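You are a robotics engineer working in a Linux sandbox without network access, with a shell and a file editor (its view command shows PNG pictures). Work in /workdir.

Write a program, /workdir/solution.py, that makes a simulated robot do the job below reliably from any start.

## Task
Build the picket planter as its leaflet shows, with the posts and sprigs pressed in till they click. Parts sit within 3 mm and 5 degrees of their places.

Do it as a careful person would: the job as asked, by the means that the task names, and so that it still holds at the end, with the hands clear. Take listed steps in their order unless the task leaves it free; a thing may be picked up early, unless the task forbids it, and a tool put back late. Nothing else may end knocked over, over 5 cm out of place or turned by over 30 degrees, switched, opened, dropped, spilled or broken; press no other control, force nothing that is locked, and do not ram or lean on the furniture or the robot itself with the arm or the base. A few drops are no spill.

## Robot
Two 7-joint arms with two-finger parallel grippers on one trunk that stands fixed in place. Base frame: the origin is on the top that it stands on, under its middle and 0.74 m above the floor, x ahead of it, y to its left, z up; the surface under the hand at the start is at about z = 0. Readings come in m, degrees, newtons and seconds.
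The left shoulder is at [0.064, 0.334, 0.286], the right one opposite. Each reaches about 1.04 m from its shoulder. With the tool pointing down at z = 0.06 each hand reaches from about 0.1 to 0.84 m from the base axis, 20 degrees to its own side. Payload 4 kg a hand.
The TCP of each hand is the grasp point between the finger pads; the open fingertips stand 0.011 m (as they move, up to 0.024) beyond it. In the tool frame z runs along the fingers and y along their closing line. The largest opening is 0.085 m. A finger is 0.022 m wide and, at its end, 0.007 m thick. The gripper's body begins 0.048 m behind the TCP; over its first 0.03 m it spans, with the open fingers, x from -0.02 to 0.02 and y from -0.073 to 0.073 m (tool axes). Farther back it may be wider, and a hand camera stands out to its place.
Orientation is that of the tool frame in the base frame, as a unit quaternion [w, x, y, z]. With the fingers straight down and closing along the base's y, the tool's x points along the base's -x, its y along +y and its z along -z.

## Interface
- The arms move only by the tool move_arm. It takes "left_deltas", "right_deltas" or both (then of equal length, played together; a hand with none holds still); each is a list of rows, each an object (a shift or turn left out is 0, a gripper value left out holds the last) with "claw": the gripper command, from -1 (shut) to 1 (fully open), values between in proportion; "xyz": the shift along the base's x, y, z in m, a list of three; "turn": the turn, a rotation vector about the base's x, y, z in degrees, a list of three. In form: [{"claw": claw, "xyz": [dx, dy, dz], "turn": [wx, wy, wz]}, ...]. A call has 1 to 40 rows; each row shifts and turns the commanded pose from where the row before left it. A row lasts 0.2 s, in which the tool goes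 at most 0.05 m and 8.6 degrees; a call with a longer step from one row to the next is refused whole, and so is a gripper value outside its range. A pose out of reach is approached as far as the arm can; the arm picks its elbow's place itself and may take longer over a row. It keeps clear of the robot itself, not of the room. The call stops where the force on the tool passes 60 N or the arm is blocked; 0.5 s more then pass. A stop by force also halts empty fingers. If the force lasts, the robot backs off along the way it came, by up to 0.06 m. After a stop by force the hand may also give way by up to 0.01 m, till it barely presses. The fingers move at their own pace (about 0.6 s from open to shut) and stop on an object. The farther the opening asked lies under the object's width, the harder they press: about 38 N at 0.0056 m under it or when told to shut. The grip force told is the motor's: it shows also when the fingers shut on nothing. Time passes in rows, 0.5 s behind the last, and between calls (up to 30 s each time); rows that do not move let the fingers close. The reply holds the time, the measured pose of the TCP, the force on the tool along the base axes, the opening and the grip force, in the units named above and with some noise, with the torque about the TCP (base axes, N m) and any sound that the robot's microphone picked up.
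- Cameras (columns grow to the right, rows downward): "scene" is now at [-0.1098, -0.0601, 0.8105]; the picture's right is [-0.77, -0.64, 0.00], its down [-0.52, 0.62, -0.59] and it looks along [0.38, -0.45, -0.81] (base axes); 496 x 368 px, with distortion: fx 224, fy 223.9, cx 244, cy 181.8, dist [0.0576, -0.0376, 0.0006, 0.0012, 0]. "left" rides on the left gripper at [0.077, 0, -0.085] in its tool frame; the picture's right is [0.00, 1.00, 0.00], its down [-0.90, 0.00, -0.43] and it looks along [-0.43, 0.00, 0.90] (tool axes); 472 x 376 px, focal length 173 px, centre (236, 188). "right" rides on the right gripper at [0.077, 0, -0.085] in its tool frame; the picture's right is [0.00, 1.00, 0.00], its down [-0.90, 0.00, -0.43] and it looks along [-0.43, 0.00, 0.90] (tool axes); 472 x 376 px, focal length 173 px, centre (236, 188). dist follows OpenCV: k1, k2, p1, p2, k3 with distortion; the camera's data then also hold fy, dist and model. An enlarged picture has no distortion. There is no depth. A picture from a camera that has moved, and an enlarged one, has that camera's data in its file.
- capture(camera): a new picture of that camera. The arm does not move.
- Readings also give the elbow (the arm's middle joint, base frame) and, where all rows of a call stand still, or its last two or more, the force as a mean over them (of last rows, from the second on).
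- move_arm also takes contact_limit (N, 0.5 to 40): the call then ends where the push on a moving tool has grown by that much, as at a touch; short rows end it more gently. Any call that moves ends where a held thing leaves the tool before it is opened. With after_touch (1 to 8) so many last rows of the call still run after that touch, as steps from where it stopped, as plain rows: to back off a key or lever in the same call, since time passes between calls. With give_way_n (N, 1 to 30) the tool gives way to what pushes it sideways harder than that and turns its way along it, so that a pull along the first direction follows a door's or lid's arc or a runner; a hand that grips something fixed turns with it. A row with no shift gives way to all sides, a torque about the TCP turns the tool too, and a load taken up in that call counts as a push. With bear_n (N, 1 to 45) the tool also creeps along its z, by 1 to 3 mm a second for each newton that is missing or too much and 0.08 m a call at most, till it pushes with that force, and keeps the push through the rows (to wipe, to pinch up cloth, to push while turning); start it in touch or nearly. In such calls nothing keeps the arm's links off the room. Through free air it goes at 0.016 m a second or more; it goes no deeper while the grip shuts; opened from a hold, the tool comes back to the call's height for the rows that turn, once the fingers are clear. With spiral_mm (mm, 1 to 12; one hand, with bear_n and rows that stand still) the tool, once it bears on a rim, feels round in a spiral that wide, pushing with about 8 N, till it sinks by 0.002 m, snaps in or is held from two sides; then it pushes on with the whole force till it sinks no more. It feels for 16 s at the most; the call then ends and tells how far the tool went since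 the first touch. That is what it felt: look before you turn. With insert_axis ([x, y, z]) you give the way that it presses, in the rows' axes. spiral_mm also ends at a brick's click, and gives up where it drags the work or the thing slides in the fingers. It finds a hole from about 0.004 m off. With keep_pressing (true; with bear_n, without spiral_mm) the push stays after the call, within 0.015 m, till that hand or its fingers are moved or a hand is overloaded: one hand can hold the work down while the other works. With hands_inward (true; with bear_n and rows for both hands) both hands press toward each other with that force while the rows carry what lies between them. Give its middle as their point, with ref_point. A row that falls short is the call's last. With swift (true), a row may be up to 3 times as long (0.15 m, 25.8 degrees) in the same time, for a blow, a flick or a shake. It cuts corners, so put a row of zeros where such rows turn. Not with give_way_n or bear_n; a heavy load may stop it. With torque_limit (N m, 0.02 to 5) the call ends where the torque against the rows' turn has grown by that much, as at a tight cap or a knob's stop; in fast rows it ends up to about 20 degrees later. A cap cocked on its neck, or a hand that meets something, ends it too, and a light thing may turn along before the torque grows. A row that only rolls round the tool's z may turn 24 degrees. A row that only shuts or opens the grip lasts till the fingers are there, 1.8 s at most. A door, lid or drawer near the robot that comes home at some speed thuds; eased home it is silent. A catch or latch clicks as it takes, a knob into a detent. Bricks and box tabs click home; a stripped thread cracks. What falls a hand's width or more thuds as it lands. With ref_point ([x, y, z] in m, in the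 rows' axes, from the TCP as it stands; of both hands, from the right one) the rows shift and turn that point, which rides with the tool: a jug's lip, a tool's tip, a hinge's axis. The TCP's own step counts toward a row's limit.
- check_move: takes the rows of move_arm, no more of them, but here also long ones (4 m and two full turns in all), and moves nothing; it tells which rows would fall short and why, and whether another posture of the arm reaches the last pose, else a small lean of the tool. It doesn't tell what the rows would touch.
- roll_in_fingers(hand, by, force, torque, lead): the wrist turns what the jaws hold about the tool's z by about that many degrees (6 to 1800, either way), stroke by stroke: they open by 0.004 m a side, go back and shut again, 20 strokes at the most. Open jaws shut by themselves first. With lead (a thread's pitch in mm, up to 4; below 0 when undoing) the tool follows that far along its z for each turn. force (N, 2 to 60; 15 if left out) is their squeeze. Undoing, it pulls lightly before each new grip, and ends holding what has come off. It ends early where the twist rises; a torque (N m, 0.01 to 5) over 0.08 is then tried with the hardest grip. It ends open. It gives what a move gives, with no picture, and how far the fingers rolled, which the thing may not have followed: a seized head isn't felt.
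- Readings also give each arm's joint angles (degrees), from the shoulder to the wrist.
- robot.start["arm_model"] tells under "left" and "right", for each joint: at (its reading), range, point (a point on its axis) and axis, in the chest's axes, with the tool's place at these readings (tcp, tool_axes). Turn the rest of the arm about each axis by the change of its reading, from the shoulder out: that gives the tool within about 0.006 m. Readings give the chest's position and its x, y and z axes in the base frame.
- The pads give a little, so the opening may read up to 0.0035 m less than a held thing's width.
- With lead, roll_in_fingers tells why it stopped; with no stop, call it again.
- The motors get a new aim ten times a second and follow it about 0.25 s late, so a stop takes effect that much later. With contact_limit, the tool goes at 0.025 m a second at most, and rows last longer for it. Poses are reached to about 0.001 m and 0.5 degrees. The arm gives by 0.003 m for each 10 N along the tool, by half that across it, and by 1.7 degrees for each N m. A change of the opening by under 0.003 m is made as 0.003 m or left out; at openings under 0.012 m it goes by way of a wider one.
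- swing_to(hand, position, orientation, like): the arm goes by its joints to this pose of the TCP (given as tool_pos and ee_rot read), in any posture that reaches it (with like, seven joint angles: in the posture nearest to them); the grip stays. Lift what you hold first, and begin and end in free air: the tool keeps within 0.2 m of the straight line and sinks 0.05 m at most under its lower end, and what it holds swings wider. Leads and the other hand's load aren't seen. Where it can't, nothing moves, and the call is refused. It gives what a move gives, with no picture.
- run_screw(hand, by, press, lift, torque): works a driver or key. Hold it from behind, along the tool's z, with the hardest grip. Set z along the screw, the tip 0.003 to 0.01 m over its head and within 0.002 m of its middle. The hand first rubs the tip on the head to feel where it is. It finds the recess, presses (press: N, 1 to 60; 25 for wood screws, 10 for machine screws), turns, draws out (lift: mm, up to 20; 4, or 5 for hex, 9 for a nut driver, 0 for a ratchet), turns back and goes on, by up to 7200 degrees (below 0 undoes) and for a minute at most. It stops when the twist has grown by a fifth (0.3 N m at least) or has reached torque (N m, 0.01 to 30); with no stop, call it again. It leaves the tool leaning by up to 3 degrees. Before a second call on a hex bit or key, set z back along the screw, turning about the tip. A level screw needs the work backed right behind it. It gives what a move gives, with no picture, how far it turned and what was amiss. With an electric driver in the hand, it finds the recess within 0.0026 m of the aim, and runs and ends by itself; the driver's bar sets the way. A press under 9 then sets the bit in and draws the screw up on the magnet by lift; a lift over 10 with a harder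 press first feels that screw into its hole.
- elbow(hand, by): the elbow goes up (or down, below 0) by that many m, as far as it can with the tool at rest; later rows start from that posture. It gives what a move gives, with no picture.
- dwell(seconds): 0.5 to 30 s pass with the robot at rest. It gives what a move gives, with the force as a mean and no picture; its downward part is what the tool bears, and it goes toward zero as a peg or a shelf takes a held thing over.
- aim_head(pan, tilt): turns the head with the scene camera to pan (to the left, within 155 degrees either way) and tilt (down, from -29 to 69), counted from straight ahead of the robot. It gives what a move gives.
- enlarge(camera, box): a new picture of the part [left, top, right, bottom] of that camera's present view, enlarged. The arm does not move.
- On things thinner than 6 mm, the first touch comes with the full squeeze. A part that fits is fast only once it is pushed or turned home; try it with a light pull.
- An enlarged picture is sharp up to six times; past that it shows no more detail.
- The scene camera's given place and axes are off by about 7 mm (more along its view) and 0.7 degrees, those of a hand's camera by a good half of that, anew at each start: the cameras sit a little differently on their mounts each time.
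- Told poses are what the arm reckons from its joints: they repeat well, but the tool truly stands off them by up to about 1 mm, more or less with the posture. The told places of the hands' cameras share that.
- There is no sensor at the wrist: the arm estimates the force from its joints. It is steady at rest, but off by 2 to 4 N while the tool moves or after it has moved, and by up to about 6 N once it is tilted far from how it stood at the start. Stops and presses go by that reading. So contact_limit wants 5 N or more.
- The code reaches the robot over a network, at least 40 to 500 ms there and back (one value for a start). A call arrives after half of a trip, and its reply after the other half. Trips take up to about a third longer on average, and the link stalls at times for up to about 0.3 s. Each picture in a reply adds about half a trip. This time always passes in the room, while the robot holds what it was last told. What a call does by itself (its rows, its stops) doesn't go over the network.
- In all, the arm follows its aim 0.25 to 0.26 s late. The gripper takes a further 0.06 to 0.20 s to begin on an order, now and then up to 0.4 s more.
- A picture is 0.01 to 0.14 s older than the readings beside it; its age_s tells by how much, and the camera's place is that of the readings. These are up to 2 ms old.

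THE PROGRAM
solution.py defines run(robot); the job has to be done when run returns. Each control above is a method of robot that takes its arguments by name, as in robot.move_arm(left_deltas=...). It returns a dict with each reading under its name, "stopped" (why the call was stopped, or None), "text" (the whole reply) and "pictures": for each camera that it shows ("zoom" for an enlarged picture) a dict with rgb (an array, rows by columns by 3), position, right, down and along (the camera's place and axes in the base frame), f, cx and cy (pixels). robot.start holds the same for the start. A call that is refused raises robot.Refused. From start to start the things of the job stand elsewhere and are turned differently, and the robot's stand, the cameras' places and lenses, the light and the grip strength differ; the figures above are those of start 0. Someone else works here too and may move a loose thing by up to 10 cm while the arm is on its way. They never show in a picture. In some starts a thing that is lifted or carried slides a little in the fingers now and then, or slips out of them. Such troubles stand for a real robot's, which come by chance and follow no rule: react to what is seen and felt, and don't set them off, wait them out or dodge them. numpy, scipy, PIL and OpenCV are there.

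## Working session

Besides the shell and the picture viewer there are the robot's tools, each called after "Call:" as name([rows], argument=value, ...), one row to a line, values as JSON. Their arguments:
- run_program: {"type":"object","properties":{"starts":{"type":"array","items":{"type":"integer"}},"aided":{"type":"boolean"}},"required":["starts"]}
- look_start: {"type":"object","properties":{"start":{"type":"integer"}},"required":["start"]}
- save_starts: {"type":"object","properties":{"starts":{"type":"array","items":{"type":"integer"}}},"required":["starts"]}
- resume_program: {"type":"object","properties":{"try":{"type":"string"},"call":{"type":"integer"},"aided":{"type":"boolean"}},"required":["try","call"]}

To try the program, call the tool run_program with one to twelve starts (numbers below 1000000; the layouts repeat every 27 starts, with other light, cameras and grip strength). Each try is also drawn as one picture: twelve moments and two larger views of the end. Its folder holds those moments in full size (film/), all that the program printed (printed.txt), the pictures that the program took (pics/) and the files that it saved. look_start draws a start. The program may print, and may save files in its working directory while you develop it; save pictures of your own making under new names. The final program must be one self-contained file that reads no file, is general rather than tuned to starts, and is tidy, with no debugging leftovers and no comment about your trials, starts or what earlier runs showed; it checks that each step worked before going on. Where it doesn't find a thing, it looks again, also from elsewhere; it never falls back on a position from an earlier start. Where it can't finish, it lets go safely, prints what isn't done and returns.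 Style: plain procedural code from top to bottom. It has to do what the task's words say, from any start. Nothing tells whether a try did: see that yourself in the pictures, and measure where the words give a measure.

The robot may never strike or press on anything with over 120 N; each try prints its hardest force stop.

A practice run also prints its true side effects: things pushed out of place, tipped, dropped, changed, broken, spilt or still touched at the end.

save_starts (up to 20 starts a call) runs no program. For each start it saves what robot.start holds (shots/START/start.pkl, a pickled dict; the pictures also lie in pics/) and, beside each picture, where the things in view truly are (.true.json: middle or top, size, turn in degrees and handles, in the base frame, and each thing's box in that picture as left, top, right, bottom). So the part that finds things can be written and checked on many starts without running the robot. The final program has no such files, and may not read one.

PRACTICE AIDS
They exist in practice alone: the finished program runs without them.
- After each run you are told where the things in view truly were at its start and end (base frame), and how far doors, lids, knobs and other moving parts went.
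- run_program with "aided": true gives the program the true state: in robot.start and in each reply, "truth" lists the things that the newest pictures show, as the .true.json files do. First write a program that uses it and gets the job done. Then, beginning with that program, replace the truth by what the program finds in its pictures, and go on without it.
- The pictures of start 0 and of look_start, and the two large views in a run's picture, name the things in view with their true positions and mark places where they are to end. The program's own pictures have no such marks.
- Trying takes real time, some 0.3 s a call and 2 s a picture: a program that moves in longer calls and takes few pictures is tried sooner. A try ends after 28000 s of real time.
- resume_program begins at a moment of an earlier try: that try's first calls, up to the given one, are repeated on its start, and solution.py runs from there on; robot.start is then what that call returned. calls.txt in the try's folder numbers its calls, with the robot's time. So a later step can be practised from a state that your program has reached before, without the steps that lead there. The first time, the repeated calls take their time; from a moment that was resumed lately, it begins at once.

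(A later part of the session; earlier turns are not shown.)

```bash
cd /workdir && cat parts/40_cam.py parts/42_colour.py parts/44_fit.py parts/46_shapes.py
```

```text
# ---------------------------------------------------------------- cameras
# A view is a picture with its camera: "frame" (x right, y down, z along; in the base frame), f, cx, cy and rgb.

PICTURE = np.array([472, 376])
HAND_F = 172.7
CAMERA_MOUNT = pose((0.077, 0, -0.085), turn(Y, -25.5) @ np.column_stack([Y, -X, Z]))


def camera_frame(job, hand, tool):
    return tool @ CAMERA_MOUNT @ job["mount_error"][hand]


def make_view(job, camera, picture):
    rot = Rotation.from_matrix(np.column_stack([picture["right"], picture["down"], picture["along"]])).as_matrix()
    told = pose(picture["position"], rot)
    rgb, f, cx, cy = picture["rgb"], picture["f"], picture["cx"], picture["cy"]
    if "dist" in picture:
        lens, plain = (np.array([[f, 0, cx], [0, fy, cy], [0, 0, 1]]) for fy in (picture["fy"], f))
        rgb = cv2.undistort(rgb, lens, np.array(picture["dist"]), None, plain)
    view = {"camera": camera, "told": told, "frame": told @ job["mount_error"][camera], "rgb": rgb, "f": f, "cx": cx, "cy": cy}
    view["free_range"] = free_range(view, robot_balls(job))
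    return view


def robot_balls(job):
    """The whole robot, for what it hides."""
    balls = [ball_row((0, 0, 0.06), (-0.14, 0, 0.78), 0.026, 30), ball_row((-0.06, 0, 0.035), (0.065, 0, 0.035), 0.04, 6)]
    for hand, arm in job["arms"].items():
        foot = arm["points"][0] * [1, 1, 0]
        balls += [ball_row(foot, foot + arm["points"][1, 2] * Z, 0.05, 12),
                  arm_balls(arm, joint_angles(job, hand)[None], finger_balls(opening(job, hand)) + [0, 0, 0, 0.001])[0]]
    return np.vstack(balls)


def free_range(view, balls):
    """For every fourth pixel, how far the camera sees before one of the balls is in the way."""
    height, width = view["rgb"].shape[:2]
    rays = sight(view, np.dstack(np.meshgrid(np.arange(0, width, 4), np.arange(0, height, 4))) + 1.5)
    centres = balls[:, :3] - view["frame"][:3, 3]
    along = rays @ centres.T
    chord = balls[:, 3] ** 2 - (centres ** 2).sum(1) + along ** 2
    entry = along - np.sqrt(np.maximum(chord, 0))
    return np.where((chord > 0) & (entry > 0.012), entry, 9).min(-1).astype(np.float32)


def project(view, points):
    local = (np.asarray(points) - view["frame"][:3, 3]) @ view["frame"][:3, :3]
    return view["f"] * local[..., :2] / np.maximum(local[..., 2:], 1e-3) + [view["cx"], view["cy"]]


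def sight(view, pixels):
    """Unit directions from the camera through the pixels."""
    flat = (np.asarray(pixels, float) - [view["cx"], view["cy"]]) / view["f"]
    return unit(np.concatenate([flat, np.ones(flat.shape[:-1] + (1,))], -1) @ view["frame"][:3, :3].T)


def in_picture(view, pixels, border=3):
    height, width = view["rgb"].shape[:2]
    return (np.abs(pixels[..., 0] - width / 2) < width / 2 - border - 1) & (np.abs(pixels[..., 1] - height / 2) < height / 2 - border - 1)


def lookup(view, points):
    """The rows and columns of the points in a view, and which of them are in the picture and not behind the robot."""
    pixels = project(view, points)
    inside = in_picture(view, pixels, 1)
    columns, rows = np.moveaxis(np.where(inside[..., None], pixels + 0.5, 0).astype(int), -1, 0)
    away = points - view["frame"][:3, 3]
    return rows, columns, inside & (np.einsum("...i,...i", away, away) < view["free_range"][rows // 4, columns // 4] ** 2)


def at_height(view, pixels, height):
    rays, eye = sight(view, pixels), view["frame"][:3, 3]
    return eye + rays * ((height - eye[2]) / np.minimum(rays[..., 2], -1e-3))[..., None]


def enlarged(job, camera, low, high):
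    bounds = [int(v) for v in (*np.floor(low), *np.ceil(high))]
    return make_view(job, camera, command(job, "enlarge", camera=camera, box=bounds)["pictures"]["zoom"])


def close_up(job, hand, points, border=0.012):
    """An enlarged picture from a hand's camera that holds these points."""
    wide = {"frame": camera_frame(job, hand, tool_pose(job, hand)), "f": HAND_F, "cx": PICTURE[0] / 2, "cy": PICTURE[1] / 2}
    pixels = np.clip(project(wide, points), 0, PICTURE)
    pad = HAND_F * border / np.linalg.norm(np.mean(points, 0) - wide["frame"][:3, 3])
    size = PICTURE * np.clip(((np.ptp(pixels, axis=0) + 2 * pad) / PICTURE).max(), 1 / 6, 0.99)
    low = np.clip((pixels.min(0) + pixels.max(0) - size) / 2, 0, PICTURE - size)
    return enlarged(job, hand, low, low + size)


def sample(image, pixels, outside=0):
    """Values of an image at (sub)pixel places."""
    flat = np.clip(np.asarray(pixels, np.float32).reshape(-1, 2), -9, 9999)
    grid = np.zeros((len(flat) // 1000 + 1, 1000, 2), np.float32)
    grid.reshape(-1, 2)[:len(flat)] = flat
    values = cv2.remap(image, grid, None, cv2.INTER_LINEAR, borderValue=(outside,) * 4)
    return values.reshape(-1, *image.shape[2:])[:len(flat)].reshape(*np.shape(pixels)[:-1], *image.shape[2:])


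def tints(rgb, blur=0.8):
    """Red over green, green over blue (both as logarithms) and brightness."""
    red, green, blue = np.moveaxis(np.log(cv2.GaussianBlur(rgb.astype(np.float32), (0, 0), blur) + 6), -1, 0)
    return red - green, green - blue, (red + green + blue) / 3


def aiming_tool(job, hand, eye, target, top, row=-16):
    """The tool pose that puts the hand's camera at eye, with the target that many degrees from the picture's middle."""
    camera = pose(eye, axes_along(target - eye, top) @ np.column_stack([Y, -X, Z]) @ turn(X, row))
    return camera @ inverse(camera_frame(job, hand, np.eye(4)))


def in_plain_sight(eye, points, solids):
    """Whether no solid lies between the eye and each of the points."""
    points = np.atleast_2d(points)
    path = eye + np.linspace(0.12, 0.93, 22)[:, None, None] * (points - eye)
    return gaps(np.concatenate([path, np.zeros(path.shape[:-1] + (1,))], -1), solids, 0.001).min(0) > 0


def outlooks(job, hand, points, distance, unlike=(), slant=0, toward=None):
    """Postures from which the hand's camera sees the points, best first.

    The view is wanted at about `slant` degrees from the vertical, or else from the direction `toward`,
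    and well apart from the views in `unlike`."""
    arm, target = job["arms"][hand], np.mean(points, 0)
    blinds = other_arm(job, hand) + column(arm) + POLE
    solids = obstacles(job) + other_arm(job, hand)
    hand_balls = np.vstack([WRIST_BALLS, carried_balls(job, hand)])
    choices = []
    for tilt, around in [(0, 0)] + [(t, a + t) for t in (13, 26, 39, 52) for a in range(0, 360, 45 if t < 20 else 30)]:
        way = turn(Z, around) @ turn(Y, tilt) @ Z
        if any(angle_between(way, view["frame"][:3, 3] - target) < 22 for view in unlike):
            continue
        amiss = abs(tilt - slant) if toward is None else angle_between(way, toward)
        for stretch in (1, 1.25, 1.6):
            eye = target + stretch * distance * way
            hidden = 1 - in_plain_sight(eye, points, blinds).mean()
            for top in range(0, 360, 45):
                choices.append((amiss / 45 + 0.8 * (stretch - 1) + 4 * hidden, eye, turn(Z, top) @ X))
    tools = np.array([aiming_tool(job, hand, eye, target, top) for _, eye, top in choices])
    costs = np.array([cost for cost, _, _ in choices])
    now = tool_pose(job, hand)
    costs += np.degrees(Rotation.from_matrix(tools[:, :3, :3] @ now[:3, :3].T).magnitude()) / 600
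    for view in unlike:
        if view["camera"] == hand:
            costs += 0.5 * np.maximum(0, tools[:, :3, 1] @ view["frame"][:3, 0]) ** 2
    clear = gaps(place_balls(tools, hand_balls), solids + column(arm)).min(1) > 0.02
    found = []
    for k in np.flatnonzero(clear)[np.argsort(costs[clear])]:
        if len(found) >= 4 and costs[k] - 0.9 > sorted(cost for cost, _ in found)[0] or len(found) >= 25:
            break
        joints, merit = ranked_postures(job, hand, [tools[k]], solids)
        for q, worth in zip(joints[:2], merit):
            links = arm_solids(arm, q, np.empty((0, 4)))[2:4]
            hidden = 1 - in_plain_sight(choices[k][1], points, links).mean()
            found.append((costs[k] - worth + 4 * hidden + np.abs(q - joint_angles(job, hand)).sum() / 1500, q))
    return sorted(found, key=lambda choice: choice[0])


def look_at(job, hand, points, distance, **wishes):
    """Brings a hand's camera to where it sees the points, and takes an enlarged picture of them."""
    swing(job, hand, [joints for _, joints in outlooks(job, hand, points, distance, **wishes)[:5]])
    return close_up(job, hand, points)


def patch(centre, radius, height=0.0):
    """Points that outline a round patch, for aiming a camera."""
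    ring = [np.add(centre, radius * turn(Z, a) @ X) for a in range(0, 360, 45)]
    return np.array(ring + [np.add(centre, height * Z), np.subtract(centre, height * Z)])



# ---------------------------------------------------------------- finding things by colour
# Samples are rows of x, y, z (in a thing's own frame), colour and weight.

LEAF, FRUIT, WHITE, STEM, FOAM, WOOD, NO_STEM, HOLLOW = range(8)
WOOD_TINT = (0.23, 0.34)


def ramp(values, start, end):
    return np.clip((values - start) / (end - start), 0, 1)


def colour_masks(view):
    """For each colour, how much each pixel is like it. The table's wood tells the camera's colour cast."""
    if "colours" not in view:
        red, green, bright = tints(view["rgb"], 0.7)
        wood = is_wood(view["rgb"])
        if wood.mean() > 0.1:
            red = red - np.clip(np.median(red[wood]) - WOOD_TINT[0], -0.1, 0.1)
            green = green - np.clip(np.median(green[wood]) - WOOD_TINT[1], -0.1, 0.1)
        stem = ramp(red, 0.13, 0.06) * ramp(red, -0.16, -0.1) * ramp(green, 0.1, 0.19)
        view["colours"] = np.float32([
            ramp(green - red, 0.6, 0.9) * ramp(red, -0.12, -0.22),
            ramp(red, 0.36, 0.48) * ramp(red + green, 0.9, 1.2),
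            ramp(np.abs(red + 0.01), 0.12, 0.08) * ramp(np.abs(green), 0.22, 0.14) * ramp(bright, 3.7, 4.1),
            stem,
            ramp(red, -0.08, -0.13) * ramp(green, 0.03, 0.1) * ramp(green - red, 0.9, 0.65),
            ramp(red, 0.06, 0.13) * ramp(red, 0.48, 0.38) * ramp(green, 0.06, 0.16),
            1 - stem,
            ramp(cv2.GaussianBlur(bright, (0, 0), 7) - bright, 0.3, 0.7)])
    return view["colours"]


def colour_votes(views, points, colours):
    """How well the points show their colours, as a mean over the views that see them; 0.3 where none does."""
    total, count = 0.09, 0.3
    for view in views:
        rows, columns, seen = lookup(view, points)
        total, count = total + seen * colour_masks(view)[colours, rows, columns], count + seen
    return total / count


def samples_of(colour, weight, points):
    return np.column_stack([points, np.full(len(points), colour), np.full(len(points), weight / len(points))])


def colour_scores(views, frames, samples):
    points = samples[:, :3] @ np.swapaxes(frames[..., :3, :3], -1, -2) + frames[..., None, :3, 3]
    return colour_votes(views, points, samples[:, 3].astype(int)) @ samples[:, 4] / samples[:, 4].sum()


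def varied(basis, frame, steps):
    """The frame, moved by rows of shifts (m) and turns (rad) in the basis's axes."""
    moves = np.tile(np.eye(4), (len(steps), 1, 1))
    moves[:, :3, 3], moves[:, :3, :3] = steps[:, :3], Rotation.from_rotvec(steps[:, 3:]).as_matrix()
    return basis @ moves @ inverse(basis) @ frame


def in_steps(spread):
    """Three shifts (mm) and three turns (degrees) as metres and radians."""
    return np.maximum(np.multiply(spread, [1e-3] * 3 + [np.pi / 180] * 3), 1e-6)


def climb(score, frame, spread, pivot=(0, 0, 0), tries=250):
    """The frame with the best score near the given one, by ever finer random trials, and that score."""
    rng = np.random.default_rng(2)
    for shrink in (1, 0.7, 0.45, 0.3, 0.2, 0.12):
        steps = np.vstack([np.zeros(6), rng.uniform(-1, 1, (tries, 6)) * in_steps(spread) * shrink])
        frames = varied(frame @ pose(pivot), frame, steps)
        scores = score(frames)
        frame = frames[scores.argmax()]
    return frame, scores.max()


def peaks(grid, values, least, apart, count):
    """The places of the highest values on a grid, at some distance from each other."""
    places, values = grid[values > least], values[values > least]
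    found = []
    while len(values) and len(found) < count:
        found.append(places[values.argmax()])
        far = np.linalg.norm(places - found[-1], axis=1) > apart
        places, values = places[far], values[far]
    return found

# ---------------------------------------------------------------- fitting shapes to pictures
# A shape has convex "pieces" (plane equations), sharp "edges" (points with their directions) and "turned" profiles.

DIRECTIONS = 8
GOOD_FIT = 0.33


def planes_of(corners):
    equations = ConvexHull(corners).equations
    return equations[np.unique(equations.round(6), axis=0, return_index=True)[1]]


def corners_of(low, high):
    return np.array(list(itertools.product(*zip(low, high))))


def line_points(start, end, spacing=0.001):
    count = max(1, int(np.linalg.norm(np.subtract(end, start)) / spacing))
    shares = (np.arange(count)[:, None] + 0.5) / count
    return np.hstack([start + shares * np.subtract(end, start), np.tile(unit(np.subtract(end, start)), (count, 1))])


def circle_points(centre, radius, count=24):
    angles = np.arange(count) * 2 * np.pi / count
    out = np.column_stack([np.cos(angles), np.sin(angles), 0 * angles])
    return np.hstack([centre + radius * out, np.cross(Z, out)])


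def depth_in(points, pieces):
    """How deep the points lie in the nearest piece; below zero outside all of them."""
    return np.max([-(points @ planes[:, :3].T + planes[:, 3]).max(-1) for planes in pieces], 0)


def faceted_shape(corner_sets, marks=()):
    """A shape made of convex pieces, with the creases of their union and any further marks as its edges."""
    pieces, edges = [planes_of(corners) for corners in corner_sets], []
    for corners, planes in zip(corner_sets, pieces):
        on_plane = np.abs(corners @ planes[:, :3].T + planes[:, 3]) < 1e-6
        for a, b in itertools.combinations(range(len(corners)), 2):
            if (on_plane[a] & on_plane[b]).sum() >= 2:
                edges.append(line_points(corners[a], corners[b]))
    edges = np.vstack(edges)
    across = unit(np.cross(edges[:, 3:], [0.31, 0.53, 0.79]))
    angles = np.arange(16)[:, None, None] * np.pi / 8
    around = edges[:, :3] + 2e-4 * (np.cos(angles) * across + np.sin(angles) * np.cross(edges[:, 3:], across))
    filled = (depth_in(around, pieces) > -1e-7).sum(0)
    return {"pieces": pieces, "edges": np.vstack([edges[(filled != 8) & (filled < 16)], *marks]), "turned": []}


def limb_points(profile, eye):
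    """Where a turned surface (rows of radius and height) ends against its background, as seen from the eye."""
    angles = np.arange(72)[:, None] * np.pi / 36
    slope = unit(np.gradient(profile, axis=0))
    flat = np.ones_like(angles)
    points = np.stack([profile[:, 0] * np.cos(angles), profile[:, 0] * np.sin(angles), profile[:, 1] * flat], -1)
< truncated lines 311-368 >
...0, (0, 0), 1.0)
    gx, gy = cv2.Sobel(image, -1, 1, 0, scale=1 / 8), cv2.Sobel(image, -1, 0, 1, scale=1 / 8)
    tensor = cv2.GaussianBlur(np.dstack([(gx * gx).mean(2), (gx * gy).mean(2), (gy * gy).mean(2)]), (0, 0), 0.6)
    xx, xy, yy = np.moveaxis(tensor, -1, 0)
    strength, angle = np.sqrt(np.hypot(xx - yy, 2 * xy)), 0.5 * np.arctan2(2 * xy, xx - yy)
    pixels = np.dstack(np.meshgrid(np.arange(image.shape[1]), np.arange(image.shape[0])))
    normals = np.dstack([np.cos(angle), np.sin(angle)])
    view["faint"] = max(1.6, 3.0 * float(np.median(strength)))
    crest = strength > np.maximum(np.maximum(sample(strength, pixels + normals), sample(strength, pixels - normals)), view["faint"])
    view["slopes"], view["edge_distance"] = (gx, gy), np.stack([
        cv2.distanceTransform(np.uint8(~(crest & (np.abs(np.sin(angle - k * np.pi / DIRECTIONS)) < 0.3))), cv2.DIST_L2, 3)
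        for k in range(DIRECTIONS)])


def edge_scores(view, frames, edges, slack):
    """For each frame, how many of the edge points lie within about `slack` (m) of a like edge in the picture."""
    pixels, normals = edge_pixels(view, frames, edges)
    inside = in_picture(view, pixels, 0)
    columns, rows = np.moveaxis(np.where(inside[..., None], pixels + 0.5, 0).astype(int), -1, 0)
    distance = view["edge_distance"][direction_bins(normals), rows, columns]
    depth = np.linalg.norm(carry(frames[0], edges[:, :3].mean(0)) - view["frame"][:3, 3])
    return np.where(inside, np.exp(-0.5 * (distance / max(0.9, slack * view["f"] / depth)) ** 2), 0.2).sum(-1)


def match_edges(view, frame, edges, reach):
    """Looks across each edge for its like in the picture: gives the pixels, the normals and which were found."""
    pixels, normals = edge_pixels(view, frame, edges)
    steps = np.arange(-np.ceil(reach) - 1, np.ceil(reach) + 2)
    spots = pixels[:, None, None] + steps[:, None, None] * normals[:, None, None] \
        + np.array([-1.5, 0, 1.5])[:, None] * (normals[:, ::-1] * [1, -1])[:, None, None]
    gx, gy = (sample(slope, spots).mean(2) for slope in view["slopes"])
    across = np.sqrt(((gx * normals[:, :1, None] + gy * normals[:, 1:, None]) ** 2).mean(-1))
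    total = np.sqrt((gx ** 2 + gy ** 2).mean(-1))
    before, here, after = across[:, :-2], across[:, 1:-1], across[:, 2:]
    crest = (here > before) & (here >= after) & (here > 0.8 * view["faint"]) & (here > 0.88 * total[:, 1:-1])
    offsets = steps[1:-1] + 0.5 * (before - after) / np.minimum(before + after - 2 * here, -1e-6)
    worth = crest * np.sqrt(np.minimum(here, 12)) * np.exp(-(np.where(crest, offsets, 0) / reach) ** 2)
    best = np.arange(len(edges)), worth.argmax(1)
    found = worth[best] > 0
    return pixels + np.where(found, offsets[best], 0)[:, None] * normals, normals, found


def polish(shape, frame, views, spread, basis, step, hiders):
    """Pulls the shape's edges onto the pictures' edges; gives the step from the frame and the share of edges that fit."""
    for reach in (4, 3, 2, 1.5, 1.5):
        frames = varied(basis, frame, step + np.vstack([np.zeros(6), 1e-5 * np.eye(6)]))
        if reach in (4, 2):
            edge_sets = [visible_edges(shape, frames[0], view, hiders) for view in views]
        rows, misses, total = [np.empty((0, 6))], [np.empty(0)], sum(len(edges) for edges in edge_sets)
        for view, edges in zip(views, edge_sets):
            if len(edges):
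                targets, normals, found = match_edges(view, frames[0], edges, reach)
                miss = ((edge_pixels(view, frames, edges)[0] - targets) * normals).sum(-1)[:, found]
                rows.append((miss[1:] - miss[0]).T / 1e-5)
                misses.append(miss[0])
        rows, misses = np.vstack(rows) * spread, np.concatenate(misses)
        change = np.zeros(6)
        for _ in range(4):
            weighted = rows.T * (0.15 / (1 + ((misses + rows @ change) / (0.3 * reach)) ** 2))
            change = -np.linalg.solve(weighted @ rows + 3 * np.eye(6), weighted @ misses + 3 * step / spread)
        step = step + change * spread
    return step, (np.abs(misses + rows @ change) < 1.0).sum() / max(total, 30)


def fit_shape(shape, frame, views, spread, basis=None, hiders=(), tries=1500):
    """The pose near `frame` at which the shape best fits the views, and the share of its edges that fit there.

    `spread` bounds the search: three shifts (mm) and three turns (degrees) in the basis, by default the frame itself."""
    basis = frame if basis is None else basis
    spread = in_steps(spread)
    rng = np.random.default_rng(1)
    for view in views:
        find_edges(view)
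    seen = [(view, visible_edges(shape, frame, view, hiders, 7)) for view in views]
    seen = [(view, edges[rng.permutation(len(edges))[:160]]) for view, edges in seen if len(edges)]
    if not seen:
        return frame, 0.0
    points = carry(inverse(basis) @ frame, np.vstack([edges[:, :3] for _, edges in seen]))
    scale = spread * [1, 1, 1, *(np.linalg.norm(np.cross(axis, points), axis=1).mean() for axis in (X, Y, Z))]
    slack = max(scale.max() / 6, 0.0006)
    steps = np.vstack([np.zeros(6), rng.uniform(-1, 1, (tries, 6)) * spread])
    for shrink, kept in ((1, 40), (0.6, 20), (0.35, 10), (0.2, 4)):
        frames = varied(basis, frame, steps)
        order = np.argsort(-sum(edge_scores(view, frames, edges, slack * shrink) for view, edges in seen))
        best = []
        for k in order[:30 * kept]:
            if len(best) < kept and all(np.abs((steps[k] - other) / spread * scale).max() > max(slack * shrink, 0.001) for other in best):
                best.append(steps[k])
        jitter = np.minimum(slack * shrink / scale, 0.4) * spread
        steps = np.vstack([best, np.repeat(best, 700 // len(best), 0) + rng.normal(size=(700 // len(best) * len(best), 6)) * jitter])
        steps = np.clip(steps, -1.2 * spread, 1.2 * spread)
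    step, share = max((polish(shape, frame, views, spread, basis, step, hiders) for step in best), key=lambda fit: fit[1])
    return varied(basis, frame, step[None])[0], share



# ---------------------------------------------------------------- the kit
# Each part's frame has its origin at the foot and z along its length; the base's x runs through two ring holes.

PLATE_TOP, FOAM_TOP, CORNER, RING = 0.0185, 0.052, 0.072, 0.054
HOLES = [np.zeros(3)] + [RING * turn(Z, a) @ X for a in range(0, 360, 60)]
POST_PEG, SPRIG_PEG = 0.014, 0.021
SPRIG_LEAVES = {"tall": 0.107, "blossom": 0.079, "short": 0.069}
HEAD = 0.076


def square(half, z, x=0.0, y=0.0):
    return np.array([(x + a * half, y + b * half, z) for a, b in ((-1, -1), (1, -1), (1, 1), (-1, 1))])


def outline(corners):
    return np.vstack([line_points(a, b) for a, b in zip(corners, np.roll(corners, 1, 0))])


def base_shape():
    marks = [circle_points(hole + FOAM_TOP * Z, 0.00465) for hole in HOLES]
    marks += [outline(square(0.005, PLATE_TOP, x, y)) for x, y, _ in square(CORNER, 0)]
    foam = np.vstack([square(0.0619, 0.0202), square(0.0619, FOAM_TOP - 0.0007), square(0.0612, FOAM_TOP)])
    return faceted_shape([corners_of((-0.084, -0.084, 0.0012), (0.084, 0.084, PLATE_TOP)), foam], marks)


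def post_shape():
    rib = np.vstack([corners_of((0.0031, 0.0031, POST_PEG), (0.009, 0.009, 0.0932)), square(0.00177, 0.0972, 0.00723, 0.00723)])
    core = np.vstack([square(0.00455, POST_PEG), square(0.00455, 0.0971), [[0, 0, 0.1042]]])
    peg = np.vstack([square(0.0035, 0), square(0.005, 0.0015), square(0.005, POST_PEG)])
    return faceted_shape([core, peg] + [rib @ turn(Z, a) for a in range(0, 360, 90)])


def panel_shape():
    pieces = [corners_of((-length, -thickness, low), (length, thickness, high))
              for low, high in ((0.003, 0.0204), (0.051, 0.0685)) for length, thickness in ((0.062, 0.004), (0.0665, 0.0023))]
    for x in (-0.04, 0, 0.04):
        pieces.append(np.vstack([corners_of((x - 0.0125, -0.0023, 0), (x + 0.0125, 0.0023, 0.0865)),
                                 [[x, -0.0023, 0.098], [x, 0.0023, 0.098]]]))
    return faceted_shape(pieces)


def drum(rows, sides=10):
    return np.vstack([circle_points(z * Z, radius, sides)[:, :3] for radius, z in rows])


def profile_through(corners):
    return [line_points((*a, 0), (*b, 0), 0.0006)[:, :2] for a, b in zip(corners, corners[1:]) if a[1] != b[1]]


def dome(radius, height, middle, lowest):
    angles = np.radians(np.arange(lowest, 90, 3))
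    return np.column_stack([radius * np.cos(angles), middle + height * np.sin(angles)])


def bell_rim(height):
    angles = np.radians(np.arange(0, 360, 3))
    radii = 0.01456 + 0.00275 * np.cos(5 * angles)
    points = np.column_stack([radii * np.cos(angles), radii * np.sin(angles), np.full(len(angles), height)])
    return np.hstack([points, unit(np.roll(points, -1, 0) - np.roll(points, 1, 0))])


def sprig_shape(kind):
    leaves, head = SPRIG_LEAVES[kind], SPRIG_LEAVES[kind] + HEAD
    stem = [(0.0011, 0), (0.0026, 0.003), (0.0026, SPRIG_PEG), (0.0068, SPRIG_PEG), (0.0068, 0.0255), (0.0032, 0.0305), (0.0028, leaves)]
    edges = [circle_points(z * Z, radius, 36) for radius, z in (stem[0], stem[3])]
    solid = [stem[:3], stem[3:6], stem[5:], [(0.003, leaves), (0.017, leaves + 0.022), (0.021, leaves + 0.055)]]
    if kind == "blossom":
        cup = [(0.0046, head - 0.0125), (0.0082, head - 0.009), (0.0104, head - 0.004)]
        crown = [np.vstack(profile_through(cup)), dome(0.0089, 0.0061, head + 0.0031, -9)]
        edges.append(bell_rim(head + 0.0102))
        solid += [cup + [(0.0105, head + 0.002)], [(0.013, head + 0.001), (0.013, head + 0.002)]]
    else:
        crown = [dome(0.0158, 0.014, head, -78)]
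        solid.append(crown[0][::4])
    return {"pieces": [planes_of(drum(np.multiply(rows, [0.92, 1]))) for rows in solid], "edges": np.vstack(edges),
            "turned": profile_through(stem) + crown}


def along_z(heights, radius=0.0):
    """Points on the z axis at these heights, or four around it at each."""
    return np.array([turn(Z, a) @ [radius, 0, z] for z in heights for a in range(0, 360 if radius else 1, 90)])


def sprig_model(kind):
    leaves, head = SPRIG_LEAVES[kind], SPRIG_LEAVES[kind] + HEAD
    samples = [samples_of(STEM, 1.2, along_z(np.linspace(0.004, leaves - 0.005, 12))),
               samples_of(STEM, 0.3, along_z([0.024], 0.0035)), samples_of(NO_STEM, 0.15, along_z([-0.007, -0.012])),
               samples_of(LEAF, 0.6, along_z(leaves + np.array([0.01, 0.02, 0.03]))),
               samples_of(LEAF, 0.6, along_z(leaves + np.array([0.028, 0.043]), 0.011)),
               samples_of(WHITE if kind == "blossom" else FRUIT, 1.2, np.vstack([along_z([head + 0.002], 0.009), along_z([head + 0.008])]))]
    balls = [ball_row(0.004 * Z, leaves * Z, 0.0045, 11), ball_row(0.024 * Z, 0.024 * Z, 0.007, 1)] \
        + [ball_row((leaves + z) * Z, (leaves + z) * Z, r, 1) for z, r in ((0.014, 0.012), (0.031, 0.02), (0.047, 0.024), (HEAD, 0.016))]
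    balls = np.vstack(balls)
    solids = [rod(0.002 * Z, leaves * Z, 0.003)] + [box(pose(b[:3]), (0, 0, 0), b[3]) for b in balls[-5:]]
    return {"shape": sprig_shape(kind), "samples": np.vstack(samples), "balls": balls, "solids": solids,
            "turns": range(0, 360, 15), "middle": (leaves + 0.035) * Z}


def post_model():
    return {"shape": post_shape(), "samples": samples_of(WHITE, 1, along_z(np.linspace(0.03, 0.095, 5), 0.004)),
            "balls": np.vstack([ball_row(0.024 * Z, 0.092 * Z, 0.0115, 7), ball_row(0.005 * Z, 0.01 * Z, 0.005, 2)]),
            "solids": [slab((-0.009, -0.009, POST_PEG), (0.009, 0.009, 0.1)), rod(0.005 * Z, 0.1 * Z, 0.004)],
            "turns": range(0, 360, 90), "middle": 0.055 * Z}


def panel_model():
    spots = [(x, 0, z) for x in (-0.04, 0, 0.04) for z in (0.035, 0.06, 0.08, 0.092)] + [(x, 0, 0.06) for x in (-0.06, -0.02, 0.02, 0.06)]
    balls = [ball_row((-0.06, 0, z), (0.06, 0, z), 0.007, 7) for z in (0.007, 0.033, 0.061)] + [ball_row((-0.042, 0, 0.088), (0.042, 0, 0.088), 0.009, 5)]
    return {"shape": panel_shape(), "samples": samples_of(WHITE, 1, spots), "balls": np.vstack(balls),
            "solids": [slab((-0.0665, -0.004, 0), (0.0665, 0.004, 0.0685)), slab((-0.0525, -0.0023, 0), (0.0525, 0.0023, 0.095))],
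            "turns": (0, 180), "middle": 0.05 * Z}


def base_model():
    foam = np.vstack([square(half, FOAM_TOP) @ turn(Z, a) for half, a in ((0.018, 0), (0.056, 0), (0.022, 45))])
    rim = np.vstack([outline(square(0.079, PLATE_TOP))[::26, :3]])
    return {"shape": base_shape(), "samples": np.vstack([samples_of(FOAM, 1, foam), samples_of(WHITE, 1, rim)]),
            "solids": [slab((-0.084, -0.084, 0), (0.084, 0.084, PLATE_TOP)), slab((-0.062, -0.062, 0), (0.062, 0.062, FOAM_TOP))]}


def rack_model():
    board = [(x, y, 0.004) for x in (-0.078, -0.025, 0.025, 0.075, 0.12) for y in (-0.076, 0.076)]
    return {"shape": faceted_shape([corners_of((-0.125, -0.082, 0), (0.125, 0.082, 0.004)), corners_of((-0.125, -0.082, 0), (-0.085, 0.082, 0.02))]),
            "samples": samples_of(WOOD, 3, board + [(x, 0, 0.004) for x in (-0.025, 0.025, 0.075)]),
            "solids": [slab((-0.125, -0.082, 0), (0.125, 0.082, 0.004)), slab((-0.125, -0.082, 0), (-0.085, 0.082, 0.02))]
            + [slab((x - 0.014, -0.06, 0), (x + 0.014, 0.06, 0.018)) for x in (-0.05, 0, 0.05, 0.1)]}


def holder_model():
    holes = np.array([(0.035 * k, 0.035 - 0.07 * (k % 2), 0.028) for k in range(-3, 4)])
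    low, high = (-0.125, -0.06, 0), (0.125, 0.06, 0.028)
    return {"shape": faceted_shape([corners_of(low, high)], [circle_points(hole, 0.0042) for hole in holes]), "solids": [slab(low, high)],
            "samples": np.vstack([samples_of(HOLLOW, 1, holes), samples_of(WOOD, 0.4, holes * [1, -1, 1])])}


def leaflet_model():
    face = [(z * 0.36, y, z) for z in (0.004, 0.012) for y in np.linspace(-0.2, 0.2, 9)]
    sides = [(z * 0.36, y, z) for z in (0.01, 0.03, 0.05) for y in (-0.205, 0.205)]
    table = [(x, y, 0) for x in (-0.004, -0.015) for y in np.linspace(-0.2, 0.2, 9)] + [(0.01, y, 0) for y in (-0.23, -0.216, 0.216, 0.23)]
    return {"samples": np.vstack([samples_of(WHITE, 1, face + sides), samples_of(WOOD, 1, table)]),
            "solids": [box(turned(Y, 19) @ pose((0.05, 0, 0.155)), (0.052, 0.215, 0.16)), slab((0.1, -0.215, 0), (0.3, 0.215, 0.29))]}


SLOTS = [("post", pose((-0.105, y, 0.006))) for y in (-0.063, -0.021, 0.021, 0.063)] \
    + [("panel", pose((x, 0, 0.004), turn(Z, 90))) for x in (-0.05, 0, 0.05, 0.1)]
PLACES = [("post", pose(corner)) for corner in square(CORNER, PLATE_TOP - POST_PEG)] \
    + [("panel", turned(Z, a) @ pose((0, CORNER, PLATE_TOP))) for a in range(0, 360, 90)] \
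    + [(kind, pose(HOLES[k] + (FOAM_TOP - SPRIG_PEG) * Z)) for kind, holes in (("tall", [0]), ("blossom", [1, 4]), ("short", [2, 3, 5, 6])) for k in holes]
MODELS = {"base": base_model(), "rack": rack_model(), "holder": holder_model(), "leaflet": leaflet_model(),
          "post": post_model(), "panel": panel_model(), **{kind: sprig_model(kind) for kind in SPRIG_LEAVES}}
```

```bash
cd /workdir && sed -n 52,118p parts/44_fit.py; cat parts/50_room.py parts/52_find.py parts/54_survey.py
```

```text
    """Where a turned surface (rows of radius and height) ends against its background, as seen from the eye."""
    angles = np.arange(72)[:, None] * np.pi / 36
    slope = unit(np.gradient(profile, axis=0))
    flat = np.ones_like(angles)
    points = np.stack([profile[:, 0] * np.cos(angles), profile[:, 0] * np.sin(angles), profile[:, 1] * flat], -1)
    normals = np.stack([slope[:, 1] * np.cos(angles), slope[:, 1] * np.sin(angles), -slope[:, 0] * flat], -1)
    skin = np.concatenate([points, normals, ((points - eye) * normals).sum(-1, keepdims=True)], -1)
    limbs = []
    for a, b in ((skin, np.roll(skin, 1, 0)), (skin[:, 1:], skin[:, :-1])):
        crossing = a[..., 6] * b[..., 6] < 0
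        a, b = a[crossing], b[crossing]
        limbs.append(a + (b - a) * (a[:, 6] / (a[:, 6] - b[:, 6]))[:, None])
    limbs = np.vstack(limbs)
    return np.hstack([limbs[:, :3], unit(np.cross(limbs[:, 3:6], limbs[:, :3] - eye))])


def hidden_by(points, eye, pieces):
    """Whether any of the convex pieces lies between the points and the eye."""
    hidden = np.zeros(len(points), bool)
    for planes in pieces:
        height, rate = points @ planes[:, :3].T + planes[:, 3] + 1e-4, (eye - points) @ planes[:, :3].T
        crossing = -height / np.where(np.abs(rate) < 1e-12, 1e-12, rate)
        enter, leave = np.where(rate < 0, crossing, 0).max(1), np.where(rate >= 0, crossing, 1).min(1)
        hidden |= np.maximum(enter, 0) < np.minimum(leave, 1)
    return hidden


def placed_pieces(frame, pieces):
    return [planes @ inverse(frame) for planes in pieces]


def visible_edges(shape, frame, view, hiders=(), spacing=4):
    """The shape's edge points (in its own frame) that the view shows, thinned out evenly."""
    eye = carry(inverse(frame), view["frame"][:3, 3])
    edges = np.vstack([shape["edges"]] + [limb_points(profile, eye) for profile in shape["turned"]])
    edges = edges[np.abs((unit(edges[:, :3] - eye) * edges[:, 3:]).sum(1)) < 0.985]
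    edges = edges[lookup(view, carry(frame, edges[:, :3]))[2]]
    edges = edges[~hidden_by(edges[:, :3], eye, shape["pieces"])]
    edges = edges[~hidden_by(carry(frame, edges[:, :3]), view["frame"][:3, 3], list(hiders) + view.get("hiders", []))]
    pixels, normals = edge_pixels(view, frame, edges)
    cells = np.column_stack([pixels // spacing, direction_bins(normals) // 2])
    return edges[np.unique(cells, axis=0, return_index=True)[1]]


def edge_pixels(view, frames, edges):
    """Pixel places and normals of edge points, for one frame or a stack of them."""
    seen = inverse(view["frame"]) @ frames
    rot = np.swapaxes(seen[..., :3, :3], -1, -2)
    points, ways = edges[:, :3] @ rot + seen[..., None, :3, 3], edges[:, 3:] @ rot
    flat = points[..., :2] / np.maximum(points[..., 2:], 1e-3)
    along = unit(ways[..., :2] - flat * ways[..., 2:])
    return view["f"] * flat + [view["cx"], view["cy"]], along[..., ::-1] * [1, -1]


def direction_bins(normals):
    return np.round(np.arctan2(normals[..., 1], normals[..., 0]) * DIRECTIONS / np.pi).astype(int) % DIRECTIONS


def find_edges(view):
    """Adds to a view its colour slopes and, for each direction, the distance to the nearest edge that runs so."""
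    if "slopes" in view:
        return
    image = cv2.GaussianBlur(np.sqrt(view["rgb"].astype(np.float32) + 8) * 20, (0, 0), 1.0)
    gx, gy = cv2.Sobel(image, -1, 1, 0, scale=1 / 8), cv2.Sobel(image, -1, 0, 1, scale=1 / 8)
    tensor = cv2.GaussianBlur(np.dstack([(gx * gx).mean(2), (gx * gy).mean(2), (gy * gy).mean(2)]), (0, 0), 0.6)
    xx, xy, yy = np.moveaxis(tensor, -1, 0)
    strength, angle = np.sqrt(np.hypot(xx - yy, 2 * xy)), 0.5 * np.arctan2(2 * xy, xx - yy)

# ---------------------------------------------------------------- the room

POLE = [rod((0.0, 0, 0.06), (-0.14, 0, 0.78), 0.028), rod((-0.125, -0.02, 0.81), (-0.125, -0.02, 0.81), 0.11),
        slab((-0.08, -0.03, 0), (0.088, 0.03, 0.068)), rod((0, 0, 0), (0, 0, 0.01), 0.048)]
PARKED = {"left": np.array([0.0, -28, 0, 75, 0, 85, 100]), "right": np.array([0.0, -28, 0, 75, 0, 85, -100])}


def table_grid(xs, ys, height=0.0):
    return np.stack([*np.meshgrid(xs, ys, indexing="ij"), np.full((len(xs), len(ys)), height)], -1)


def is_wood(rgb):
    red, green, _ = tints(rgb)
    return (red > 0.11) & (red < 0.6) & (green > 0.17) & (red + green > 0.38)


def table_edge(view):
    """The y of the table's right edge, beside which the wall stands."""
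    xs, ys = np.arange(-0.1, 0.72, 0.005), np.arange(0.0, -1.3, -0.005)
    wood = ndimage.binary_opening(is_wood(sample(view["rgb"], project(view, table_grid(xs, ys)))), np.ones((3, 3)))
    columns = np.flatnonzero(wood.sum(0) > 8)
    return ys[columns.max()] if len(columns) > 30 else None


def obstacles(job, spared=None):
    """Everything but the arms, what they hold and the spared part."""
    solids = [slab((-1, -2, -1), (2, 2, 0)), slab((-2, -3, -1), (2, job["edge"] - 0.012, 2)), slab((job["far"] + 0.012, -2, -1), (2, 2, 2))] + POLE
    if job["leaflet"] is None:
        return solids + [slab((-0.1, -2, 0), (2, 2, 0.225)), slab((0.57, -2, 0), (2, 2, 0.3))]
    solids += [slab((0.05, job["border"], 0), (2, 2, 0.11)), slab((0.05, job["border"] + 0.12, 0), (2, 2, 0.18)),
               box(pose((0.52, job["leaflet"][1, 3] + 1.3, 0), turn(Y, 19)) @ pose((0.1, 0, 0.16)), (0.1, 1, 0.2))]
    for name in ("base", "rack", "holder", "leaflet"):
        if job[name] is not None:
            solids += placed_solids(job[name], MODELS[name]["solids"])
    for part in job["loose"] + built_parts(job):
        if part is not spared:
            solids += placed_solids(part["frame"], MODELS[part["kind"]]["solids"])
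    return solids


def built_parts(job):
    return [{"kind": PLACES[k][0], "frame": job["base"] @ PLACES[k][1]} for k in job["built"]]


def park(job, hand):
    if np.abs(joint_angles(job, hand) - PARKED[hand])[:6].max() > 5:
        swing(job, hand, [np.append(PARKED[hand][:6], np.clip(joint_angles(job, hand)[6], -150, 150))])



def planter_shape(job):
    """The base with all that is built on it, as one shape in the base's frame."""
    pieces, edges = list(MODELS["base"]["shape"]["pieces"]), [MODELS["base"]["shape"]["edges"]]
    for kind, frame in (PLACES[place] for place in job["built"]):
        shape = MODELS[kind]["shape"]
        pieces += placed_pieces(frame, shape["pieces"])
        if kind not in SPRIG_LEAVES:
            edges.append(np.hstack([carry(frame, shape["edges"][:, :3]), shape["edges"][:, 3:] @ frame[:3, :3].T]))
    return {"pieces": pieces, "edges": np.vstack(edges), "turned": []}


def work_grid(job, step, height):
    return table_grid(np.arange(-0.1, 0.66, step), np.arange(job["edge"] - 0.02, job["edge"] + 0.82, step), height)


def best_frames(views, frames, samples, count):
    scores = np.concatenate([colour_scores(views, chunk, samples) for chunk in np.array_split(frames, len(frames) // 2000 + 1)])
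    return frames[np.argsort(-scores)[:count]]


def flat_frames(places, yaws):
    return np.array([pose(place, rot) for rot in spin_matrices(Z, np.radians(yaws)) for place in places])


def find_base(job, views):
    """The base's frame, or None."""
    grid, base = work_grid(job, 0.005, FOAM_TOP), MODELS["base"]
    foam = ndimage.uniform_filter(colour_votes(views, grid, FOAM), 21)
    fits = []
    for place in peaks(grid, foam, 0.4, 0.1, 2):
        frame = best_frames(views, flat_frames([place * [1, 1, 0]], range(0, 90, 5)), base["samples"], 1)[0]
        frame, _ = climb(lambda frames: colour_scores(views, frames, base["samples"]), frame, (20, 20, 0, 0, 0, 12))
        near = sorted(views, key=lambda view: -colour_scores([view], frame, base["samples"]))[:3]
        fits += [fit_shape(base["shape"], frame @ turned(Z, a), near, (8, 8, 3, 0, 0, 4)) for a in (0, 90)]
    frame, share = max(fits, key=lambda fit: fit[1], default=(None, 0))
    return levelled(frame) if share > 0.25 else None


def levelled(frame, height=0.0):
    return pose([*frame[:2, 3], height], turn(Z, heading(frame[:3, 0])))


def pose_error(frame, other):
    """Shift (m) and turn (rad) from one frame to another, in the first one's axes."""
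    between = inverse(frame) @ other
    return np.concatenate([between[:3, 3], Rotation.from_matrix(between[:3, :3]).as_rotvec()])


def calibrate(job, views):
    """Works out from views of the base how the hands' cameras truly sit, and where the base is."""
    sightings = []
    for view in views:
        frame, _ = fit_shape(MODELS["base"]["shape"], job["base"], [view], (14, 14, 14, 1, 1, 3))
        frame, share = fit_shape(MODELS["base"]["shape"], frame, [view], (3, 3, 3, 1.5, 1.5, 1), tries=100)
        if share > 0.5:
            sightings.append((view, inverse(view["frame"]) @ frame))

    def unpack(values):
        mounts = {hand: nudged(np.eye(4), values[3 + 6 * k:9 + 6 * k]) for k, hand in enumerate(HANDS)}
        return nudged(job["base"], np.array([values[0], values[1], 0, 0, 0, values[2]])), mounts

    def misses(values):
        base, mounts = unpack(values)
        errors = [pose_error(base, view["told"] @ mounts[view["camera"]] @ seen) / in_steps((0.5, 0.5, 0.5, 0.2, 0.2, 0.15))
                  for view, seen in sightings]
        return np.concatenate(errors + [values[3:] / np.tile(in_steps((3, 3, 3, 0.4, 0.4, 0.4)), 2)])

    solution = least_squares(misses, np.zeros(15), x_scale=1e-3)
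    job["base"], mounts = unpack(solution.x)
    job["mount_error"].update(mounts)
    return sightings, solution.fun


def find_table(job, views):
    """The table's right and far edges; a wall stands just beyond each."""
    xs, ys = np.arange(0.0, 0.9, 0.002), np.arange(job["edge"] - 0.1, job["edge"] + 0.35, 0.002)
    wood = ndimage.binary_opening(colour_votes(views, table_grid(xs, ys), WOOD) > 0.7, np.ones((5, 5)))
    return ys[wood.sum(0) > 25].min(), xs[wood.sum(1) > 25].max()


def best_fit(views, frames, samples, spread, starts=4):
    """The best of these frames by colour, refined, and its score."""
    return max((climb(lambda tried: colour_scores(views, tried, samples), frame, spread) for frame in best_frames(views, frames, samples, starts)),
               key=lambda fit: fit[1])


def find_leaflet(job, views):
    places = table_grid(np.arange(0.45, job["far"], 0.01), job["edge"] + np.arange(0.2, 0.7, 0.02)).reshape(-1, 3)
    frame, score = best_fit(views, flat_frames(places, range(-16, 17, 4)), MODELS["leaflet"]["samples"], (8, 20, 0, 0, 0, 3), 2)
    return frame if score > 0.6 else None


def find_holder(job, views):
    grid, holder = work_grid(job, 0.002, 0.028), MODELS["holder"]
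    holes = peaks(grid, colour_votes(views, grid, HOLLOW) * ndimage.uniform_filter(colour_votes(views, grid, WOOD), 15) ** 3, 0.25, 0.02, 14)
    if not holes:
        return None
    frames = np.concatenate([flat_frames(holes, range(0, 360, 2)) @ pose(-hole) for hole in holder["samples"][:7, :3]])
    frame, share = max((fit_shape(holder["shape"], frame, views, (4, 4, 0, 0, 0, 2), tries=200) for frame in best_frames(views, frames, holder["samples"], 6)),
                       key=lambda fit: fit[1])
    return frame if share > 0.3 else None


def placed_samples(frame, samples):
    return np.column_stack([carry(frame, samples[:, :3]), samples[:, 3:]])


def find_rack(job, views, slots):
    """The rack's frame, found by the parts in these of its slots, or None."""
    samples = np.vstack([MODELS["rack"]["samples"]] + [placed_samples(slot, MODELS[kind]["samples"])[::2] * [1, 1, 1, 1, 2] for kind, slot in slots])
    grid = work_grid(job, 0.003, 0.07)
    white = colour_votes(views, grid, WHITE) ** 2
    slender = (white - ndimage.grey_opening(white, 12)) * (np.linalg.norm(grid - job["base"][:3, 3], axis=-1) > 0.14)
    around = table_grid(np.arange(-0.07, 0.071, 0.01), np.arange(-0.07, 0.071, 0.01)).reshape(-1, 3)
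    places = peaks(grid, ndimage.uniform_filter(slender, 55), 0, 0.15, 2)
    frames = np.concatenate([flat_frames(around + place * [1, 1, 0], range(0, 360, 6)) for place in places])
    frame, score = best_fit(views, frames, samples, (10, 10, 0, 0, 0, 6), 8)
    return frame if score > 0.65 else None


def sunk(kind, frames):
    """How far a part would reach below the table top in each of these frames."""
    balls = place_balls(frames, MODELS[kind]["balls"])
    return np.maximum(0, (0.7 * balls[..., 3] - balls[..., 2]).max(-1))


def without(views, kind, frame):
    """The views with this part blanked out."""
    balls = place_balls(frame, MODELS[kind]["balls"] * [1, 1, 1, 1.1])
    for view in views:
        colour_masks(view)
    return [dict(view, free_range=np.where(free_range(view, balls) < 9, 0, view["free_range"])) for view in views]


def lying_score(views, kind, frames):
    return colour_scores(views, frames, MODELS[kind]["samples"]) - 25 * sunk(kind, frames)


def lying_sprig(views, kind, place):
    """The best frame by colour for a sprig that lies with its leaves near this place."""
    middle = MODELS[kind]["middle"]
    ways = [turn(Z, a) @ turn(Y, tilt) for tilt in (70, 82, 91, 103) for a in range(0, 360, 7)]
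    frames = np.array([pose(place, way) @ pose(shift * Z - middle) for way in ways for shift in (-0.012, 0, 0.012)])
    frame = frames[lying_score(views, kind, frames).argmax()]
    for spread in ((12, 12, 10, 10, 10, 0), (4, 4, 4, 3, 3, 0)):
        frame, _ = climb(lambda tried: lying_score(views, kind, tried), frame, spread, middle, 120)
    return frame


def standing_score(views, kind, frame):
    """How well the views show a sprig standing there; from above, its stem is hidden."""
    head = SPRIG_LEAVES[kind] + HEAD
    crown = samples_of(WHITE, 1, along_z([head + 0.008], 0.0125)) if kind == "blossom" else samples_of(FRUIT, 1, along_z([head], 0.009))
    leaves = samples_of(LEAF, 1, along_z(SPRIG_LEAVES[kind] + np.array([0.025, 0.04]), 0.014))
    return min(colour_scores(views, frame, crown), colour_scores(views, frame, leaves) + 0.25)


def leafy_places(job, views, count):
    grid = np.stack([work_grid(job, 0.006, height) for height in np.arange(0.02, 0.085, 0.008)], 2)
    leafy = ndimage.uniform_filter(colour_votes(views, grid, LEAF), (4, 4, 1)) - grid[..., 2]
    places, leafy = grid[leafy > 0.45], leafy[leafy > 0.45]
    outside = gaps(np.column_stack([places, 0 * leafy]), placed_solids(job["leaflet"], MODELS["leaflet"]["solids"])) > 0
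    return peaks(places[outside], leafy[outside], 0.45, 0.028, count)


def find_sprigs(job, views, wanted):
    """The sprigs of the wanted kinds that the views show, as (kind, frame)."""
    found, wanted = [], list(wanted)
    holes = [] if job["holder"] is None else carry(job["holder"], MODELS["holder"]["samples"][:7, :3])
    guesses = [(kind, pose(hole - SPRIG_PEG * Z)) for hole in holes for kind in set(wanted)]
    while guesses and wanted:
        kind, frame = max((guess for guess in guesses if guess[0] in wanted), key=lambda guess: standing_score(views, *guess))
        if standing_score(views, kind, frame) < 0.66:
            break
        found.append((kind, frame))
        wanted.remove(kind)
        views = without(views, kind, frame)
    lying, left_over = [], views
    for _ in range(3):
        if len(lying) == len(wanted):
            break
        guesses = [(kind, lying_sprig(left_over, kind, place)) for place in leafy_places(job, left_over, 2 * (len(wanted) - len(lying)))
                   for kind in set(wanted)]
        for least in (0.8, 0.7, 0.6, 0.5):
            count = len(lying)
            while True:
                heads = [kind == "blossom" for kind, _ in lying]
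                open_guesses = [guess for guess in guesses if heads.count(guess[0] == "blossom") < sum((kind == "blossom") == (guess[0] == "blossom") for kind in wanted)]
                best = max(open_guesses, key=lambda guess: lying_score(left_over, *guess), default=None)
                if best is None or lying_score(left_over, *best) < least:
                    break
                lying.append(best)
                left_over = without(left_over, *best)
            if len(lying) > count:
                break
    return found + sort_by_length(views, lying, wanted)


def fit_part(views, kind, frame, spread, basis, tries=500):
    """Like fit_shape; the basis's z runs along the part. A blossom's five lobes are tried all round."""
    if kind != "blossom":
        return fit_shape(MODELS[kind]["shape"], frame, views, (*spread[:5], 0 if kind in SPRIG_LEAVES else spread[5]), basis, tries=tries)
    return max((fit_shape(MODELS[kind]["shape"], frame @ turned(Z, spin), views, (*spread[:5], 13), basis, tries=tries) for spin in (0, -24, 24)),
               key=lambda fit: fit[1])


def fit_share(kind, frame, view):
    """The share of a part's edges that one view shows where this frame has them."""
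    return fit_shape(MODELS[kind]["shape"], frame, [view], (1, 1, 1, 0.5, 0.5, 0.5), frame @ pose(MODELS[kind]["middle"]), tries=30)[1]


def fit_sprig(views, kind, frame, spread=(5, 5, 5, 2, 2)):
    return fit_part(views, kind, frame, spread, frame @ pose(MODELS[kind]["middle"]))


def as_other_kind(kind, frame, other):
    return frame @ pose((SPRIG_LEAVES[kind] - SPRIG_LEAVES[other]) * Z)


def sort_by_length(views, sprigs, wanted):
    """Fits the sprigs' outlines, and tells the tall one from the short ones."""
    fits = []
    for kind, frame in sprigs:
        fits.append({})
        for other in ["blossom"] if kind == "blossom" else sorted(set(wanted) - {"blossom"}):
            start, _ = climb(lambda tried: lying_score(views, other, tried), as_other_kind(kind, frame, other), (4, 4, 4, 4, 4, 0), MODELS[other]["middle"])
            fitted, share = fit_sprig(views, other, start)
            fits[-1][other] = fitted, share + lying_score(views, other, fitted)
    leads = [fit["tall"][1] - fit.get("short", (0, 0))[1] if "tall" in fit else -9 for fit in fits]
    all_there = sum("tall" in fit for fit in fits) > wanted.count("short")
    tall = int(np.argmax(leads)) if fits and (max(leads) > 0 or all_there) else None
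    kinds = ["tall" if k == tall else "blossom" if "blossom" in fit else "short" for k, fit in enumerate(fits)]
    return [(kind, fit[kind][0]) for kind, fit in zip(kinds, fits)]


# ---------------------------------------------------------------- taking stock

OVERVIEW = [(0.45, 0.54), (0.47, 0.18), (0.28, 0.12), (0.08, 0.14), (0.1, 0.5), (0.28, 0.4)]


def new_job(robot):
    start = robot.start
    job = {"robot": robot, "readings": {key: value for key, value in start.items() if key.startswith(HANDS)},
           "arms": {hand: read_arm(start["arm_model"][hand], np.array(start["chest position"])) for hand in HANDS},
           "mount_error": {camera: np.eye(4) for camera in (*HANDS, "scene")}, "held": dict.fromkeys(HANDS), "rng": np.random.default_rng(0),
           "far": 0.685, "base": None, "rack": None, "holder": None, "leaflet": None, "loose": [], "built": [], "failed": [], "clicked": False}
    job["aim"] = {hand: tool_pose(job, hand) for hand in HANDS}
    job["edge"] = table_edge(make_view(job, "scene", start["pictures"]["scene"])) + 0.02
    return job


def overview(job, hand):
    """Pictures from above that together cover the work area."""
    park(job, OTHER[hand])
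    views = []
    for x, y in OVERVIEW:
        centre = (x, job["edge"] + y - 0.02, 0.02)
        swing(job, hand, [joints for _, joints in outlooks(job, hand, patch(centre, 0.17), 0.42)[:5]])
        views.append(close_up(job, hand, patch(centre, 0.23)))
    return views


def base_views(job):
    views = []
    for hand in ("right", "left"):
        park(job, OTHER[hand])
        for _ in range(3):
            own = [view for view in views if view["camera"] == hand]
            views.append(look_at(job, hand, patch(carry(job["base"], 0.04 * Z), 0.105), 0.33, unlike=own, slant=15))
    return views


def first_survey(job):
    views = overview(job, "right")
    job["base"] = find_base(job, views)
    calibrate(job, base_views(job))
    for view in views:
        view["frame"] = view["told"] @ job["mount_error"][view["camera"]]
    job["edge"], job["far"] = find_table(job, views)
    job["leaflet"] = find_leaflet(job, views)
    job["holder"] = find_holder(job, views)
    job["rack"] = find_rack(job, views, SLOTS)
    job["border"] = job["rack"][1, 3] + 0.105
    job["loose"] = [{"kind": kind, "frame": job["rack"] @ slot} for kind, slot in SLOTS]
    job["loose"] += [{"kind": kind, "frame": frame} for kind, frame in find_sprigs(job, views, [kind for kind, _ in PLACES[8:]])]
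```

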